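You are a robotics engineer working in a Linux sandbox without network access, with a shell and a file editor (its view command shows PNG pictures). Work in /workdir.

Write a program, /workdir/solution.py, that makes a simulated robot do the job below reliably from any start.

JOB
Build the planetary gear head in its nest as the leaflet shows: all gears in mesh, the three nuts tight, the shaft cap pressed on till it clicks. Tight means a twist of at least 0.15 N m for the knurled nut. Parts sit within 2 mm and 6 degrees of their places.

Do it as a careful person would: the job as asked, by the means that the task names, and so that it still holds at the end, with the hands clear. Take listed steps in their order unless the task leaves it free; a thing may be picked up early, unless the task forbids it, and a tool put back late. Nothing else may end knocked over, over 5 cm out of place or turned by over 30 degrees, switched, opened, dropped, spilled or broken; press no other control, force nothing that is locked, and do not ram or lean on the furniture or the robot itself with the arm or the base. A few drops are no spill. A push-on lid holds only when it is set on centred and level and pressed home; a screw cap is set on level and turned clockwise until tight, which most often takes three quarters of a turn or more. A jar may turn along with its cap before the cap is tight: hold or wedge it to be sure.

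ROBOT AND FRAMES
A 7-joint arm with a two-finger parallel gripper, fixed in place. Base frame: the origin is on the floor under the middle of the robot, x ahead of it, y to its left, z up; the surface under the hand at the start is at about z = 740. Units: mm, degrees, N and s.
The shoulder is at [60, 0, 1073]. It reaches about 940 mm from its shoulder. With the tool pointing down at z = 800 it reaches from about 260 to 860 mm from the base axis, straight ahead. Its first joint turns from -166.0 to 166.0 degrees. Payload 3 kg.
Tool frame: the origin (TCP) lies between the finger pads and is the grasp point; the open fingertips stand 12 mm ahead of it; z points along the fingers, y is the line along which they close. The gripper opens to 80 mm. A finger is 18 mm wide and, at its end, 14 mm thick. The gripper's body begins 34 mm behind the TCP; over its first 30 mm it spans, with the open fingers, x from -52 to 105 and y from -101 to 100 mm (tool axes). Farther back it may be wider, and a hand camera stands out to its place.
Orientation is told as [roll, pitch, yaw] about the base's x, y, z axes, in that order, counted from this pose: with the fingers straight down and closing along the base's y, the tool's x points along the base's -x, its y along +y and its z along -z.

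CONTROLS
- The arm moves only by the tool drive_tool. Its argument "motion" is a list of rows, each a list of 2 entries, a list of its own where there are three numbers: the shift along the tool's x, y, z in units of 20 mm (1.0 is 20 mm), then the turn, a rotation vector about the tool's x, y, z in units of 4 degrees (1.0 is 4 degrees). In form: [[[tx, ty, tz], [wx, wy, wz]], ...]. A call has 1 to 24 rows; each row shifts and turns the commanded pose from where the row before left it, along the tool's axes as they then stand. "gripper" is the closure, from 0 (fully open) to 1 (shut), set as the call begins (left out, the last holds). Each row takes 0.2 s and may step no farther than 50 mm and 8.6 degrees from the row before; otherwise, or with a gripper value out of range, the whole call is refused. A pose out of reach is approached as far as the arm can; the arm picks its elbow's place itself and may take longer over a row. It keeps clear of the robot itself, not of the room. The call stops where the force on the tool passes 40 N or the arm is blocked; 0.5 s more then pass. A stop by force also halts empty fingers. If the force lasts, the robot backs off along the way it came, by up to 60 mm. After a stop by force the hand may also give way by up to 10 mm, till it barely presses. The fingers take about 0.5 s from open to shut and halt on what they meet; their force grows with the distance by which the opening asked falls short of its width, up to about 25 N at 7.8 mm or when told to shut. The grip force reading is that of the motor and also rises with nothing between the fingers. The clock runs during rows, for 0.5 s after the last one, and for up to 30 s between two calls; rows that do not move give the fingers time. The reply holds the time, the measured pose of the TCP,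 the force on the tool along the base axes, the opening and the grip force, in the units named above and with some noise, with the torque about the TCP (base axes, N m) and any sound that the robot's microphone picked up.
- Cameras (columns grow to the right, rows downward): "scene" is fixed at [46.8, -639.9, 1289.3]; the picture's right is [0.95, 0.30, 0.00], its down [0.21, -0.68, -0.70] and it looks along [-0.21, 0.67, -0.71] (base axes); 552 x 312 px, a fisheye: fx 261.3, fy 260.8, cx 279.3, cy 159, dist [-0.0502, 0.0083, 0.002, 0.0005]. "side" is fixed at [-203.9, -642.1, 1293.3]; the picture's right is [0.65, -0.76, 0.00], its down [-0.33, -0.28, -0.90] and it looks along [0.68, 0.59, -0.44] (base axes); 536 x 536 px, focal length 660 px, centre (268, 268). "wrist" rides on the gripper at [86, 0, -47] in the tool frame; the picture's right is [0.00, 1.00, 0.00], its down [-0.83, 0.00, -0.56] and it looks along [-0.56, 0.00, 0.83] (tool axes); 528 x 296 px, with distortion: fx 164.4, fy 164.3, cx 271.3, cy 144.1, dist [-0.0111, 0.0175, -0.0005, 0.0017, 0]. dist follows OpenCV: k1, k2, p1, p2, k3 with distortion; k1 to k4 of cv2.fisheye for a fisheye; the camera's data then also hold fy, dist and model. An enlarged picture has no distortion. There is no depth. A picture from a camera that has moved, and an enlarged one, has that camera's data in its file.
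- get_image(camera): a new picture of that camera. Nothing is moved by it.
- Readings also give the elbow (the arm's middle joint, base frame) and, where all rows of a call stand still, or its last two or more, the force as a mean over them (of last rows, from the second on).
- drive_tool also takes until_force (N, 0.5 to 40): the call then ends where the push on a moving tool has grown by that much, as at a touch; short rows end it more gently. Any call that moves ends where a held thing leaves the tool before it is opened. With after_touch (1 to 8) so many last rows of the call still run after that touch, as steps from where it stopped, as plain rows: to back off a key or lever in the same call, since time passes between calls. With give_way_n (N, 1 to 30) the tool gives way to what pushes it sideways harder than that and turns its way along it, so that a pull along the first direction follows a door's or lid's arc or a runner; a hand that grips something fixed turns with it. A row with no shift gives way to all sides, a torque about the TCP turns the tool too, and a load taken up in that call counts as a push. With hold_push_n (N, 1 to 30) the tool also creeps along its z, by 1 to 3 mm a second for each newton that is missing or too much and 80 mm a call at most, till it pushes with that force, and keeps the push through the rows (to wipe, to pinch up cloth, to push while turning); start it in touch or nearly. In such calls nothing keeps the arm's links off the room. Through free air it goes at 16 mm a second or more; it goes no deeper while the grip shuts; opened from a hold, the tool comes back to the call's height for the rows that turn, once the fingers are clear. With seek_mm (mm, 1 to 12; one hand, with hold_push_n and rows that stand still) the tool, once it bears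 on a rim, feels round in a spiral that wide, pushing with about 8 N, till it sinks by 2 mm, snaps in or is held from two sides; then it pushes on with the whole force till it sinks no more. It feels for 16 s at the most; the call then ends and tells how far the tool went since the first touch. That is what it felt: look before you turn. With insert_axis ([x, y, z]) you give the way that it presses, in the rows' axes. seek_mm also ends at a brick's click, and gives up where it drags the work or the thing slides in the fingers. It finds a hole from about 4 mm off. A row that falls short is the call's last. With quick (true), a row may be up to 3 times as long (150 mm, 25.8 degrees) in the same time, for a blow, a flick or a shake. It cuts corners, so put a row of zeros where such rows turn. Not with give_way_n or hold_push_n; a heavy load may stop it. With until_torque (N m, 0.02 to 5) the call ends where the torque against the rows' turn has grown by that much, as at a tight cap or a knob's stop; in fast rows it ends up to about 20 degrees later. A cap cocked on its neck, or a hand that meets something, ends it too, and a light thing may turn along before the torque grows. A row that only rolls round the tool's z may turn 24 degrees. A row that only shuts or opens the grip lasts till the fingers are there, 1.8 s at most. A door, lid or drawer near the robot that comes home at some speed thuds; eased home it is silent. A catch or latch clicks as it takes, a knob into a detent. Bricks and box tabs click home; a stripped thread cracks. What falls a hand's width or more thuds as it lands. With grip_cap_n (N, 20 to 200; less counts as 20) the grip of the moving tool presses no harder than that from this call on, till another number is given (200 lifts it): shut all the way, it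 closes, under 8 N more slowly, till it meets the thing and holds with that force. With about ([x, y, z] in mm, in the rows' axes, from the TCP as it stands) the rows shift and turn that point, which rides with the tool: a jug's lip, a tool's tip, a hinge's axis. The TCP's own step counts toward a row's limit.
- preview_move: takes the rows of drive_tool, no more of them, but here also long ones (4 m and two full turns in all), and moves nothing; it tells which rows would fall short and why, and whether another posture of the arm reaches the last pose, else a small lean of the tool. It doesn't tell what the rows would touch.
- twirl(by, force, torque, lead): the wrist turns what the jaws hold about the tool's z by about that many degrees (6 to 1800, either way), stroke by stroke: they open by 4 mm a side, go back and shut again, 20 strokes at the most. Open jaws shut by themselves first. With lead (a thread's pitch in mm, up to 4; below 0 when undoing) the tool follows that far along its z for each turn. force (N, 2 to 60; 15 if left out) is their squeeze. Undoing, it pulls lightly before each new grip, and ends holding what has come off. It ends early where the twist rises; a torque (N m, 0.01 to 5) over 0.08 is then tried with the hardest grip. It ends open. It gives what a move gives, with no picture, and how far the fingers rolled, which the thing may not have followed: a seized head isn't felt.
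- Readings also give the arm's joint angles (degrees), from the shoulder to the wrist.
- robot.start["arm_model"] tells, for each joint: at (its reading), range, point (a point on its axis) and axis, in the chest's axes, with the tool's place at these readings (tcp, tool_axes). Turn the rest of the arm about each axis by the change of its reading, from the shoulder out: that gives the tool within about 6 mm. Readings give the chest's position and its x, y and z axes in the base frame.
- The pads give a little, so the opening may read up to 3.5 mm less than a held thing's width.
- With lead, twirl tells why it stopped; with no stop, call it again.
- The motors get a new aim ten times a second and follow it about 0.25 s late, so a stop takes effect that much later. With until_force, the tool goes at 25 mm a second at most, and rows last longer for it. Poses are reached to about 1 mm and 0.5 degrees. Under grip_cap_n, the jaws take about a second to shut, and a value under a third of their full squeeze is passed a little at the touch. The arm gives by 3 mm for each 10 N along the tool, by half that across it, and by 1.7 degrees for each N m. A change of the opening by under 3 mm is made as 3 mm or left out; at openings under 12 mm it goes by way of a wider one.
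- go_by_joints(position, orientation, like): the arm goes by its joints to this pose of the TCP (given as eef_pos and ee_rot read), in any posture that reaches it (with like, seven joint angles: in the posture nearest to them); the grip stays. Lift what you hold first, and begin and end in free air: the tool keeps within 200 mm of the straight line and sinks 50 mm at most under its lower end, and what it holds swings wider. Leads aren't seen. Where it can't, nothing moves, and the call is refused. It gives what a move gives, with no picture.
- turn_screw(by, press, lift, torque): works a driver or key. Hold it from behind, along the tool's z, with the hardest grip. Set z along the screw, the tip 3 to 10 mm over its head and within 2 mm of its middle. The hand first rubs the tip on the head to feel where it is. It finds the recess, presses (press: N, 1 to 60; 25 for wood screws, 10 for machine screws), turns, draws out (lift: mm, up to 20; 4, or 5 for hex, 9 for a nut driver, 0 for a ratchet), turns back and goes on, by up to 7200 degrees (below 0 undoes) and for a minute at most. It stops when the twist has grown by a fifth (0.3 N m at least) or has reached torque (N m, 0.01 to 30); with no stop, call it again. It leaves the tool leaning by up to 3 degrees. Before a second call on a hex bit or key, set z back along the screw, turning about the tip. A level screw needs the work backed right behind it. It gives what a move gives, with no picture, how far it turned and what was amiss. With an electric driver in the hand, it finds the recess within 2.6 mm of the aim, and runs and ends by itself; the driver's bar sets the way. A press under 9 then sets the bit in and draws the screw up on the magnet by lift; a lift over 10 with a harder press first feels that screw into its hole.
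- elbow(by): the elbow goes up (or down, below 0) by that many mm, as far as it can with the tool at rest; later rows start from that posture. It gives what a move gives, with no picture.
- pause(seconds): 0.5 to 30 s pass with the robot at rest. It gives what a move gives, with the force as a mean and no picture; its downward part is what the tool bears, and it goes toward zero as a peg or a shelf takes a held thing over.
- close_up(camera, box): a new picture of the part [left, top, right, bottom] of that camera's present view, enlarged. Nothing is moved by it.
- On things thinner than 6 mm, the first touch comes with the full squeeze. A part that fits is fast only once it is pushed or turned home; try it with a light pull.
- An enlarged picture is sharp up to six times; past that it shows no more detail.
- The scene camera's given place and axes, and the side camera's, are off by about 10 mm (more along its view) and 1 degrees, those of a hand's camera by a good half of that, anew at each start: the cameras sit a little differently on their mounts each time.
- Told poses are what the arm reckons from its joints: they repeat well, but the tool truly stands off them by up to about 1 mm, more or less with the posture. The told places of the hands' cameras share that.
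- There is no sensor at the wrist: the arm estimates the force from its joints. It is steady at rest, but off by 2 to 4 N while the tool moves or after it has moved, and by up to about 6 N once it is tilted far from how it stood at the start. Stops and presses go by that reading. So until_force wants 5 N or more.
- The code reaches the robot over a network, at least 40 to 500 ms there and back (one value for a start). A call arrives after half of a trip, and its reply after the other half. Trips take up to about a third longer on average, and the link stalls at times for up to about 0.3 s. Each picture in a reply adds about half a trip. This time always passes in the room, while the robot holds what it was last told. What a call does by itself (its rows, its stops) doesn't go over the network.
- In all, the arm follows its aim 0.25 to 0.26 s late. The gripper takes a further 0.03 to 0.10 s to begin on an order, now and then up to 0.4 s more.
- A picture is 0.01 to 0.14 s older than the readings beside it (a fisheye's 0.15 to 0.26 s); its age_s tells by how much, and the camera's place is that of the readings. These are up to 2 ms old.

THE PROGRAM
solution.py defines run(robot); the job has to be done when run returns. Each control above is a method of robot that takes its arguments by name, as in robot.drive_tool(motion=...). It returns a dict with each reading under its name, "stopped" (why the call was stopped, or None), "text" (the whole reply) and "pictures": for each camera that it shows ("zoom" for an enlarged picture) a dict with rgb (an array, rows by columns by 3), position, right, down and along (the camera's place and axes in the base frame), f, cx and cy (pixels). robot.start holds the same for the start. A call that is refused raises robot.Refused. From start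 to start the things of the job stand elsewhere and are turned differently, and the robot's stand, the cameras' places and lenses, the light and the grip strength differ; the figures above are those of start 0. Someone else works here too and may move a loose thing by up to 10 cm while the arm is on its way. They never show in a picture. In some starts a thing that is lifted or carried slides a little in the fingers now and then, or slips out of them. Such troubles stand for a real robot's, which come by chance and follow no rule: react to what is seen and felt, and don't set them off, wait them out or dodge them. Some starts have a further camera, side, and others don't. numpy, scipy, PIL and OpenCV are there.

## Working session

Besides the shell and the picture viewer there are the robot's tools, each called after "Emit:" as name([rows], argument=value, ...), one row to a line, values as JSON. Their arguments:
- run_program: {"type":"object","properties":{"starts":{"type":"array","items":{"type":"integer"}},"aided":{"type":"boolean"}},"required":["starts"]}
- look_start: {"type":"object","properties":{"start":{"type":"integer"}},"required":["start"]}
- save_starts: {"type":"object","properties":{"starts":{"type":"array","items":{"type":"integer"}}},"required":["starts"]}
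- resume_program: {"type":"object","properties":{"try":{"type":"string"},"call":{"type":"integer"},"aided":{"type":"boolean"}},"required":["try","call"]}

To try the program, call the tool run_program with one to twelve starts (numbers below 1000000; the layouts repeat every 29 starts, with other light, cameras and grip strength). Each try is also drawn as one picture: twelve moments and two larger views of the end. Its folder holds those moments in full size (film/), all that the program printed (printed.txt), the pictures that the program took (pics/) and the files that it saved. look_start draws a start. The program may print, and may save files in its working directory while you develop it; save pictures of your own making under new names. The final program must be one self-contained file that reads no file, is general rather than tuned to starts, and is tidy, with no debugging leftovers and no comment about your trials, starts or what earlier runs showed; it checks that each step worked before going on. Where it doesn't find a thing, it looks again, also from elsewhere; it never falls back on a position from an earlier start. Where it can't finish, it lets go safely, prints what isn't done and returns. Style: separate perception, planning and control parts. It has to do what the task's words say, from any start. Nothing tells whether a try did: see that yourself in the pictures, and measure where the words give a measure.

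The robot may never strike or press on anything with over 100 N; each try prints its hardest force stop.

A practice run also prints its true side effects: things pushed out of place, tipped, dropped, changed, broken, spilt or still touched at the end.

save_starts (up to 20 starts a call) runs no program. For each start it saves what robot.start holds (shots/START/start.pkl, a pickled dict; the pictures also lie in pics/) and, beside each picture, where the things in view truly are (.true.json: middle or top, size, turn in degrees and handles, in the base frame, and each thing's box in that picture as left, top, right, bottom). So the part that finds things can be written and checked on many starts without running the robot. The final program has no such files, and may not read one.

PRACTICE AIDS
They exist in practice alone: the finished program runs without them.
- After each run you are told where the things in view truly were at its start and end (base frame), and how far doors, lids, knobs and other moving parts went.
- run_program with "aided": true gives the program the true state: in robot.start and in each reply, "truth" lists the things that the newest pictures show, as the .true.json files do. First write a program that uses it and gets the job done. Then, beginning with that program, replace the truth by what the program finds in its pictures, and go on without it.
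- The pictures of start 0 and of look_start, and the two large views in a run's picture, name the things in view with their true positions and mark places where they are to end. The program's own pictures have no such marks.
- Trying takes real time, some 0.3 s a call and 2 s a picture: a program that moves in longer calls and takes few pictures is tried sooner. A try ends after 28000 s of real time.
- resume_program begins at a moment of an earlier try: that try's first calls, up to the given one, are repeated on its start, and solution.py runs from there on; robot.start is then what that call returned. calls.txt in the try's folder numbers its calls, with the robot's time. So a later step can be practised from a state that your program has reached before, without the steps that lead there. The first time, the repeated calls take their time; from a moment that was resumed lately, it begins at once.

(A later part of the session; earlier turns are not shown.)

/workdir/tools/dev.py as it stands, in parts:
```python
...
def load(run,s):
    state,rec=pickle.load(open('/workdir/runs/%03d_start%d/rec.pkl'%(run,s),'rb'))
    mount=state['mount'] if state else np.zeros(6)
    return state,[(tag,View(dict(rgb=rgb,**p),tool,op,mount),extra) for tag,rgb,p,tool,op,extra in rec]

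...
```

View /workdir/view/a.png

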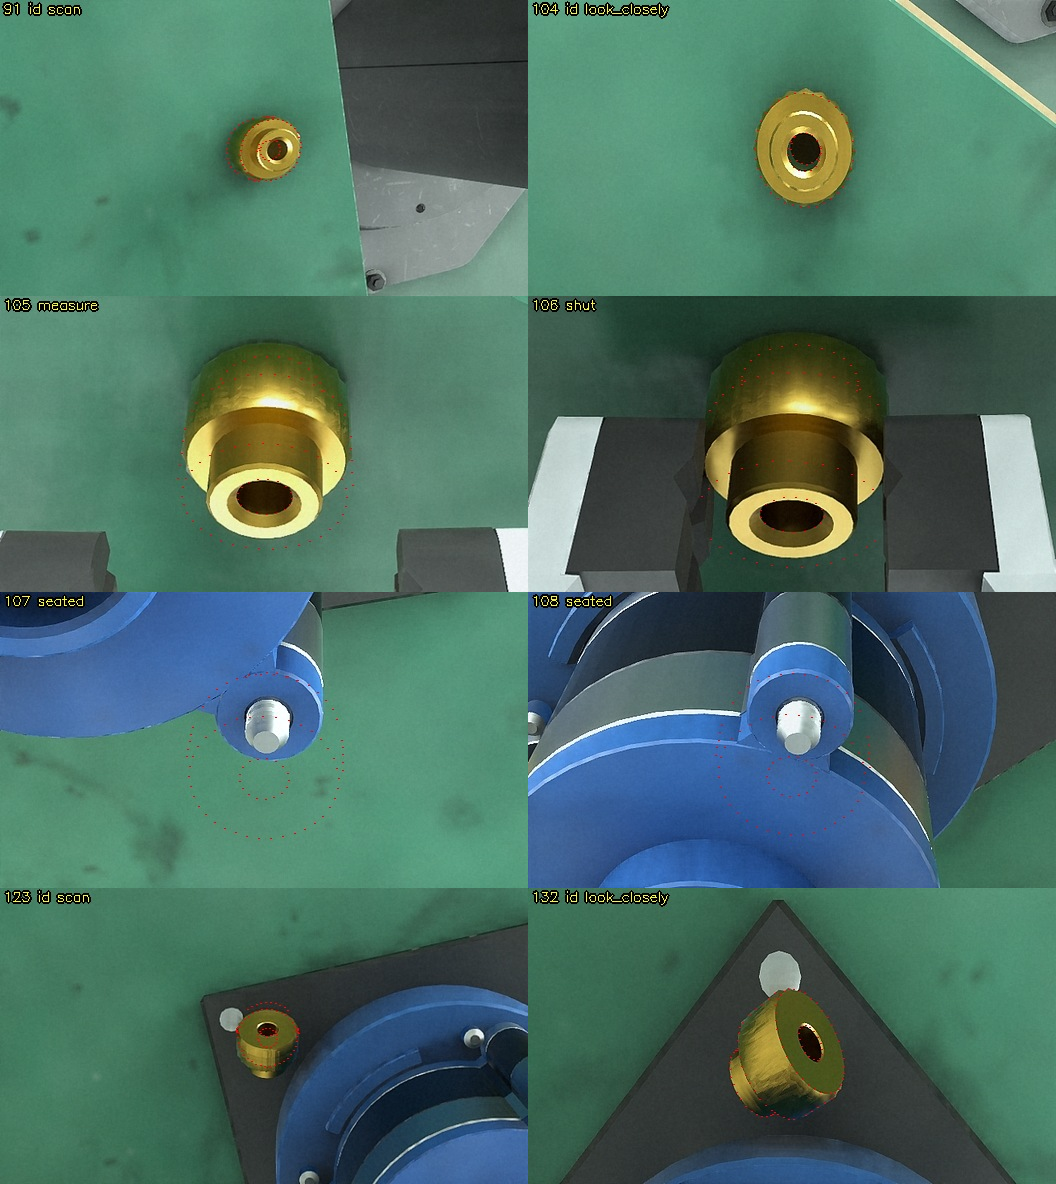

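```bash
cd /workdir; python3 - <<'EOF'
import pickle
s=pickle.load(open('shots/3/start.pkl','rb'))
m=s['arm_model']; 
import pprint; pprint.pprint(m,width=200)
EOF
grep -n -A42 "^> pick output carrier" runs/037_start62/out.txt | sed -n 1,30p | cut -c1-200;  awk '/STEP steel planet gear\/2/,0' runs/037_start63/out.txt | cut -c1-200 | head -20; grep -n "steel planet gear \[8" runs/037_start63/out.txt | head; grep -h "joint [0-9, ]* at its end" -o runs/0[23]*/out.txt | sort | uniq -c
```

```text
{'at': [63.02, -46.92, -36.41, 153.83, -27.61, 69.28, 46.78],
 'axis': [[0.0, 0.0, 1.0], [-0.8911, 0.4537, 0.0], [-0.3314, -0.6508, 0.6831], [-0.5332, 0.7265, 0.4336], [0.6407, 0.6814, -0.3539], [-0.7285, 0.685, 0.0001], [-0.0002, -0.0001, -1.0]],
 'point': [[60.0, 0.0, 0.0], [60.0, 0.0, 0.0], [-44.7, -205.7, 215.9], [19.5, -187.5, 264.3], [311.1, 66.8, 196.8], [311.1, 66.8, 196.8], [371.4, 130.9, 89.8]],
 'range': [[-164.0, 164.0], [-99.0, 99.0], [-164.0, 164.0], [6.0, 174.0], [-164.0, 164.0], [-33.0, 179.0], [-209.0, 119.0]],
 'slides': [False, False, False, False, False, False, False],
 'tcp': [371.4, 130.9, -10.2],
 'tool_axes': [[-1.0, 0.0003, 0.0002], [0.0003, 1.0, -0.0001], [-0.0002, -0.0001, -1.0]]}
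90:> pick output carrier [383.58 334.16 746.30] yaw -158.1 tilt 0.0 view grip(252.0, -2.0) lean 0 gap 10
91-    .83 drive n5  t185 [384.0 332.3 883.3] [-0.2 -0.1 94.0] F[4 1 1] w64.8 g0 J3=3 J7=-48 
92-    .84 drive n7  t187 [384.1 332.8 829.1] [-0.2 0.0 94.0] F[2 0 3] w64.8 g0 J3=3 J7=-47 
93-  measure [383.55 334.19 746.33] yaw -158.2 tilt 0.0 moved [-0.03  0.03  0.03] score 0.73
94-  shot 8 measure
95-    .86 drive n2  t188 [384.2 333.1 827.1] [-0.2 0.0 94.0] F[2 -1 3] w64.8 g0 J3=3 J7=-47 
96-    .87 drive n6  t190 [384.0 332.8 827.4] [-0.2 0.0 94.0] F[2 0 1] w64.8 g0 J3=3 J7=-47 
97-   #88 drive n7 until=8 t192 [384.1 332.2 799.0] [-0.2 0.0 94.0] F[3 -2 3] w64.8 g0 J3=0 J7=-48 
98-     tips 12.7 
99-   #89 drive n1 gripp=1 t193 [384.2 332.1 798.9] [-0.2 0.0 94.0] F[3 -2 3] w55.4 g24 J3=0 J7=-48 
100-  shut [-2.26  0.3  52.56] change [-0.12  0.13 -0.  ] [-0.    0.    0.05] score 0.81 
101-  shot 9 shut
102-    .91 drive n4  t194 [384.5 332.4 813.1] [-0.2 0.0 94.0] F[2 0 -3] w55.4 g24 J3=1 J7=-48 
103-> set_down
104-    .92 drive n15  t198 [542.8 145.7 883.5] [-0.2 -0.1 62.1] F[2 2 1] w55.4 g24 J3=-11 J7=-48 
105-    .93 drive n9  t200 [543.6 146.1 811.0] [-0.2 -0.1 62.1] F[3 0 0] w55.4 g24 J3=-10 J7=-52 
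106-  held output carrier [-1.87 -0.05 53.18] change [ 0.38 -0.35  0.62] [-0.01  0.01 -0.13] score 0.81 
107-  shot 10 held
108-    .95 drive n4  t202 [543.4 146.4 801.6] [-0.2 -0.1 62.2] F[2 0 -1] w55.4 g24 J3=-10 J7=-52 
109-   #96 drive n10 until=6 t204 [543.9 146.1 793.2] [-0.2 -0.1 62.2] F[3 1 2] w55.4 g24 J3=-9 J7=-52 stopped in row 8: the force on the tool changed by as much as was asked; the commanded pose now l
110-     tips 6.9 load [-68.86 -280.86 -34.28] yaw 125.2 tilt 0.1
111-   #97 drive n1 gripp=0.188 t206 [544.0 146.1 793.2] [-0.2 -0.1 62.2] F[3 1 2] w65.3 g0 J3=-9 J7=-52 
112-    .98 drive n5  t207 [543.8 145.8 813.0] [-0.2 -0.1 62.1] F[4 -1 0] w65.3 g0 J3=-10 J7=-52 
113-  plan (grip(120.0, 44.5) lean 0 gap 18, True) heading -234
114-   #99 drive n1 gripp=0.7 t208 [543.8 145.9 812.9] [-0.2 -0.1 62.2] F[5 -1 0] w24.3 g0 J3=-10 J7=-52 
115-> look_closely output flange [291.29 468.41 740.30] yaw 6.0 tilt 0.0 -234.04
116-    .100 drive n22  t213 [270.5 496.9 885.9] [0.0 0.3 126.2] F[3 0 3] w24.3 g0 J3=12 J7=-55 
117-    .101 drive n2  t214 [270.9 496.8 886.0] [0.0 0.2 126.2] F[2 0 3] w24.3 g0 J3=12 J7=-55 
118-  identify look_closely [282.11 479.88] -> output flange [291.08 467.98 740.30] yaw 2.4 tilt 0.0
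119-  shot 11 id look_closely
==== STEP steel planet gear/2 call 286 real 612
PRINT Trying again, as the hand cannot get at the steel planet gear.
> recover steel planet gear/2 the hand cannot get at the steel planet gear
    .287 drive n3  t541 [442.6 -312.5 890.9] [-0.1 0.1 -63.8] F[1 -1 -1] w80.0 g0 J3=-15 J7=22 
    .288 drive n2  t542 [442.6 -312.6 890.9] [-0.1 0.1 -63.8] F[1 -1 -1] w80.0 g0 J3=-15 J7=22 
> survey fn [ 442.7 -312.7  881.3] (320.00)
PRINT Trying again, as the hand cannot get at the steel planet gear.
> recover steel planet gear/2 the hand cannot get at the steel planet gear
    .289 drive n3  t544 [442.2 -312.3 901.2] [-0.1 0.2 -63.8] F[0 0 -1] w80.0 g0 J3=-15 J7=22 
    .290 drive n2  t545 [442.2 -312.3 901.1] [-0.1 0.2 -63.8] F[0 0 -1] w80.0 g0 J3=-15 J7=22 
> survey fn [ 442.6 -312.6  890.9] (320.00)
PRINT Trying again, as the hand cannot get at the steel planet gear.
> recover steel planet gear/2 the hand cannot get at the steel planet gear
    .291 drive n3  t547 [442.0 -312.2 911.5] [-0.1 0.1 -63.8] F[0 1 0] w80.0 g0 J3=-15 J7=23 
    .292 drive n2  t548 [442.0 -312.3 911.4] [-0.1 0.2 -63.8] F[0 1 0] w80.0 g0 J3=-15 J7=23 
> survey fn [ 442.2 -312.3  901.1] (320.00)
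PRINT Trying again, as the hand cannot get at the steel planet gear.
> recover steel planet gear/2 the hand cannot get at the steel planet gear
    .293 drive n3  t550 [442.2 -312.7 921.6] [-0.1 0.1 -63.8] F[0 1 -2] w80.0 g0 J3=-16 J7=23 
    .294 drive n2  t550 [442.2 -312.7 921.5] [-0.1 0.2 -63.8] F[1 1 -3] w80.0 g0 J3=-16 J7=23 
57:  identify scan [ 885.01 -292.21] -> steel planet gear [883.52 -282.12 740.00] yaw -0.0 tilt 0.0
58:  identify scan [ 827.43 -115.83] -> steel planet gear [827.24 -111.75 740.00] yaw -0.0 tilt 0.0
352:> look_closely steel planet gear [827.24 -111.75 740.80] yaw -0.0 tilt 0.0 30.00
355:  identify look_closely [ 827.25 -111.37] -> steel planet gear [827.94 -112.53 740.80] yaw -0.0 tilt 0.0
358:> pick steel planet gear [827.94 -112.53 740.80] yaw -8.2 tilt 0.0 view grip(54.0, 0.0) lean 0 gap 10
      2 joint 1 at its end
     12 joint 6 at its end
     19 joint 6, 7 at its end
```

```bash
cd /workdir; cat src/00_head.py src/15_bench.py; sed -n 1,90p src/10_shapes.py
```

```text
"""Builds the planetary gear head in its nest, in the order of the leaflet.

The file has five parts: geometry, the shapes of the parts, perception, planning and control;
the job at its end ties them together. Units are mm, degrees and N. Poses are 4 x 4 matrices.
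"""
import re
from contextlib import suppress
from dataclasses import dataclass, field, replace
from functools import cache, cached_property
from itertools import product

import cv2
import numpy as np
from scipy import ndimage
from scipy.optimize import least_squares
from scipy.spatial.transform import Rotation


class Trouble(Exception):
    """A step did not work out; the text says what is amiss."""


class Dropped(Trouble):
    """The part has slipped out of the fingers."""


class Lost(Trouble):
    """A thing is nowhere to be seen, so that it is no use to try again."""


# ======================================================================================
# Geometry
# ======================================================================================

TOOL_DOWN = np.diag([-1.0, 1.0, -1.0])
UP = np.array([0.0, 0.0, 1.0])


def rotation(vector):
    """The matrix of a rotation vector in degrees."""
    return cv2.Rodrigues(np.radians(np.asarray(vector, float)))[0]


def rotation_vector(matrix):
    return Rotation.from_matrix(matrix).as_rotvec(degrees=True)


def pose(position=(0, 0, 0), axes=np.eye(3)):
    result = np.eye(4)
    result[:3, :3], result[:3, 3] = axes, position
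    return result


def upright(position, yaw=0.0):
    return pose(position, rotation([0, 0, yaw]))


def tool_pose(position, heading, lean=0.0):
    """The tool with its camera looking along `heading`, the fingers leaning that way by `lean`."""
    return pose(position, rotation([0, 0, heading]) @ rotation([0, -lean, 0]) @ TOOL_DOWN)


def inverse(frame):
    return pose(-frame[:3, :3].T @ frame[:3, 3], frame[:3, :3].T)


def transform(frame, points):
    return np.asarray(points, float) @ frame[:3, :3].T + frame[:3, 3]


def shifted(frame, shift):
    return pose(frame[:3, 3] + shift, frame[:3, :3])


def raised(frame, height):
    return shifted(frame, height * UP)


def bearing_of(vector):
    return float(np.degrees(np.arctan2(vector[1], vector[0])))


def direction(angle):
    """The level unit vectors at these angles from the x axis."""
    angle = np.radians(angle)
    return np.stack([np.cos(angle), np.sin(angle), np.zeros_like(angle)], -1)


def yaw_of(frame):
    return bearing_of(frame[:3, 0])


def heading_of(tool):
    return bearing_of(tool[:3, 1]) - 90


def tilt_of(frame):
    """The angle between a frame's z axis and the upward vertical."""
    return float(np.degrees(np.arccos(np.clip(frame[2, 2], -1, 1))))


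def wrap(angle, period=360.0):
    return (angle + period / 2) % period - period / 2


def level_distance(a, b):
    return float(np.hypot(a[0] - b[0], a[1] - b[1]))


def unit(vectors):
    return vectors / np.maximum(np.linalg.norm(vectors, axis=-1, keepdims=True), 1e-9)



# ======================================================================================
# The bench: what is known to stand where
# ======================================================================================

FAR = 30.0
LEAFLET_LEAN, LEAFLET_HEIGHT, LEAFLET_DEPTH = 25.0, 285.0, 230.0
WALL_BEHIND_NEST, WALL_HEIGHT = 520.0, 520.0
TABLE_FRONT, TABLE_HALF_WIDTH = 205.0, 640.0


class Block:
    """A convex solid that stands on the table, given by its faces: outward normal and offset."""

    def __init__(self, frame, faces):
        faces = np.array(faces, float)
        self.normals = faces[:, :3] @ frame[:3, :3].T
        self.offsets = faces[:, 3] + self.normals @ frame[:3, 3]

    def gap(self, points):
        return float((points @ self.normals.T - self.offsets).max(1).min())

    def headroom(self, points, margin):
        outside = points @ self.normals.T - self.offsets - margin
        roofs = self.normals[:, 2] > 0.1
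        over = outside[np.all(outside[:, ~roofs] < 0, 1)]
        return float((over[:, roofs] / self.normals[roofs, 2]).max(1).min(initial=FAR))

    def hides(self, points, eye, margin):
        rates = (points - eye) @ self.normals.T
        shares = (self.offsets + margin - self.normals @ eye) / np.where(np.abs(rates) < 1e-6, 1e-6, rates)
        enters, leaves = np.where(rates < 0, shares, 0).max(-1), np.where(rates >= 0, shares, 1).min(-1)
        return enters < np.minimum(leaves, 1)


def leaflet_block(foot, half_width):
    """The leaflet on its stand; `foot` is the middle of its front edge, with x pointing back."""
    lean = np.radians(LEAFLET_LEAN)
    return Block(foot, [(-np.cos(lean), 0, np.sin(lean), 0), (0, 0, 1, LEAFLET_HEIGHT), (1, 0, 0, LEAFLET_DEPTH),
                        (0, 1, 0, half_width), (0, -1, 0, half_width)])


def wall_block(nest):
    return Block(nest, [(-1, 0, 0, -WALL_BEHIND_NEST), (0, 0, 1, WALL_HEIGHT)])


def columns_of(things):
    """The things as upright tubes that stand on the table: x, y, top, bore radius, radius."""
    columns = []
    for thing in things:
        slope = np.sin(np.radians(tilt_of(thing.frame)))
        for x, y, bottom, top, bore, radius in thing.shape.solids:
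            if slope < 0.1:
                ends = transform(thing.frame, [[x, y, bottom], [x, y, top]])
                columns.append((*ends[1, :2], ends[:, 2].max() + slope * radius, bore if bore > 10 else -FAR, radius))
                continue
            rim = max(radius - 6, 0) * direction(np.arange(0, 360, 15 if radius > 6 else 360))
            for z in np.linspace(top, bottom, 2 + int((top - bottom) / 6)):
                columns += [(*point[:2], point[2] + slope * min(radius, 6), -FAR, min(radius, 6))
                            for point in transform(thing.frame, np.concatenate([rim, rim / 2]) + [x, y, z])]
    return np.array(columns).reshape(-1, 5)


class Obstacles:
    """Measures how far points are from things and blocks. Nothing can be passed from below."""

    def __init__(self, things, blocks=()):
        self.columns, self.blocks = columns_of(things), blocks

    def offsets(self, points):
        """For the points and the columns near each other: the gaps sideways and upwards."""
        points = points[points[:, 2] < self.columns[:, 2].max(initial=0) + FAR]
        low, high = points[:, :2].min(0, initial=1e4) - FAR, points[:, :2].max(0, initial=-1e4) + FAR
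        middles, radii = self.columns[:, :2], self.columns[:, 4:]
        x, y, top, bore, radius = self.columns[np.all((middles + radii > low) & (middles - radii < high), 1)].T
        out = np.hypot(points[:, :1] - x, points[:, 1:2] - y)
        return np.maximum(out - radius, bore - out), points[:, 2:] - top

    def gap(self, points):
        aside, above = self.offsets(points)
        gaps = np.where((aside > 0) & (above > 0), np.hypot(aside, above), np.maximum(aside, above))
        return min([float(gaps.min(initial=FAR))] + [block.gap(points) - 8 for block in self.blocks])

    def headroom(self, points, margin):
        """How far the points can sink till they meet something that is within the margin sideways."""
        aside, above = self.offsets(points)
        return min([float(above[aside < margin].min(initial=FAR))]
                   + [block.headroom(points, margin + 8) for block in self.blocks])


@dataclass
class Bench:
    table: float = 740.0
    nest: np.ndarray = None
    blocks: list = field(default_factory=list)
    fixed: list = field(default_factory=list)    # the nest, the holder and the parts built in
    loose: list = field(default_factory=list)    # the parts seen lying about
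    wanted: list = field(default_factory=list)   # the shapes of all parts not yet built in

    @property
    def base(self):
        """The frame of the gear head, at the foot of its output flange."""
        return raised(self.nest, NEST_TOP)

    @property
    def loose_top(self):
        """No loose part reaches above this, wherever it has been moved."""
        return self.table + max([shape.height for shape in self.wanted] + [20.0]) + 6

    def spans(self, points):
        """Whether the points lie over the table."""
        local = transform(inverse(self.nest), points)
        return (local[..., 0] > -TABLE_FRONT) & (np.abs(local[..., 1]) < TABLE_HALF_WIDTH)

    def neighbours(self, thing):
        """The other things that are near enough to hide a part of it."""
        return [other for other in self.fixed + self.loose
                if other is not thing and level_distance(other.middle, thing.middle) < 90 + other.shape.radius]

    def obstacles(self, without=None):
        return Obstacles([thing for thing in self.fixed + self.loose if thing is not without], self.blocks)

# ======================================================================================
# The shapes of the parts (each in its own frame: z along its axis, zero at its foot)
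# ======================================================================================

STUD_CIRCLE, STUD_TOP, STUD_PITCH = 44.5, 72.5, 1.0
UPPER_HUB_TOP = 76.0
PIN_CIRCLE = 20.25
NEST_TOP, NEST_RADIUS = 34.0, 56.0
PLATE_TOP, PLATE_HALF = 6.0, 67.0
PLANET_TEETH, SUN_TEETH, RING_TEETH = 15, 12, 42
PALE = ("matt", "shiny")


@dataclass(eq=False)
class Shape:
    name: str
    colours: tuple
    rims: list                                  # circular edges: x, y, z, radius
    solids: list                                # tubes: x, y, bottom, top, bore radius, radius
    shafts: list = field(default_factory=list)  # cylinders seen in outline: x, y, bottom, top, radius
    period: int = 0                             # it looks the same after this turn; 0 if round
    rests: tuple = (0,)                         # the tilts at which it comes to rest on a table
    reversible: bool = False                    # either of its faces may be the upper one

    @property
    def keyed(self):
        """Whether its outline tells how it is turned."""
        return self.period >= 120

    @property
    def radius(self):
        return max(np.hypot(s[0], s[1]) + s[5] for s in self.solids)

    @property
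    def height(self):
        return max(s[3] for s in self.solids)

    def lowest(self, axes):
        """The height of the lowest point over the shape's origin, when it is turned so."""
        return min(axes[2] @ (x, y, z) - radius * np.hypot(*axes[2, :2])
                   for x, y, bottom, top, _, radius in self.solids for z in (bottom, top))

    @cached_property
    def weight_heights(self):
        """For each whole degree of tilt, how high its centre of mass is when it touches a table."""
        volumes = [(radius ** 2 - bore ** 2) * (top - bottom) for _, _, bottom, top, bore, radius in self.solids]
        centre = np.average([(solid[2] + solid[3]) / 2 for solid in self.solids], weights=volumes)
        return [centre * np.cos(np.radians(tilt)) - self.lowest(tilted(tilt)) for tilt in range(181)]

    def falls_to(self, tilt):
        """The rest that it finds when it is let go on a table at that tilt."""
        tilt, heights = int(np.clip(round(tilt), 0, 180)), self.weight_heights
        while (lower := min((tilt, max(tilt - 1, 0), min(tilt + 1, 180)), key=heights.__getitem__)) != tilt:
            tilt = lower
        return min(self.rests, key=lambda rest: abs(rest - tilt))


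def tilted(tilt):
    """The axes of a shape that is tilted towards x; lying, it has one of its three lugs or pins on top."""
    return rotation([0, tilt, 0]) @ rotation([0, 0, 180 if 0 < tilt < 180 else 0])


def both_faces(height, *rims):
    """Rims of the upper face, given by depth and radius, and their like on the lower face."""
    return [(z, radius) for depth, radius in rims for z in (height - depth, depth)]


def centred(*rows):
    return [(0.0, 0.0, *row) for row in rows]


def around(circle, *rows, count=3, phase=0.0):
    """The rows repeated at even steps round a circle."""
    places = circle * direction(phase + np.arange(count) * 360 / count)
    return [(x, y, *row) for x, y, _ in places for row in rows]


def nest_shape():
    pins = [dict(phase=side * 13.8) for side in (-1, 1)]
    return Shape(
        "nest", ("blue",),
        rims=(around(83.44, (6.9, 4.0), count=4, phase=45) + centred((33.0, 56.0), (32.6, 6.3))
              + [rim for pin in pins for rim in around(45.77, (39.4, 3.0), **pin)]),
        solids=(centred((PLATE_TOP, NEST_TOP, 6.3, NEST_RADIUS), (0, PLATE_TOP, 0, PLATE_HALF))
                + around(60, (0, PLATE_TOP, 0, 26), count=4, phase=45)
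                + around(81, (0, PLATE_TOP, 0, 12), count=4, phase=45)
                + [solid for pin in pins for solid in around(45.77, (34, 39.4, 0, 3), **pin)]),
        period=360)
```

```bash
cd /workdir; ls; wc -l src/*; ls runs | tail -15; nproc
```

```text
exp
old
pics
runs
shots
solution.py
src
start0
tools
view
   112 src/00_head.py
   212 src/10_shapes.py
   122 src/15_bench.py
   287 src/20_view.py
   166 src/25_find.py
   200 src/27_identify.py
    32 src/30_camera.py
   236 src/40_plan.py
   277 src/45_grasp.py
   164 src/50_arm.py
   592 src/60_job.py
  2400 total
033_start21
034_start17
035_start21
036_start64
036_start67
036_start72
036_start77
037_start0
037_start21
037_start3
037_start60
037_start62
037_start63
037_start69
037_start7
2
```

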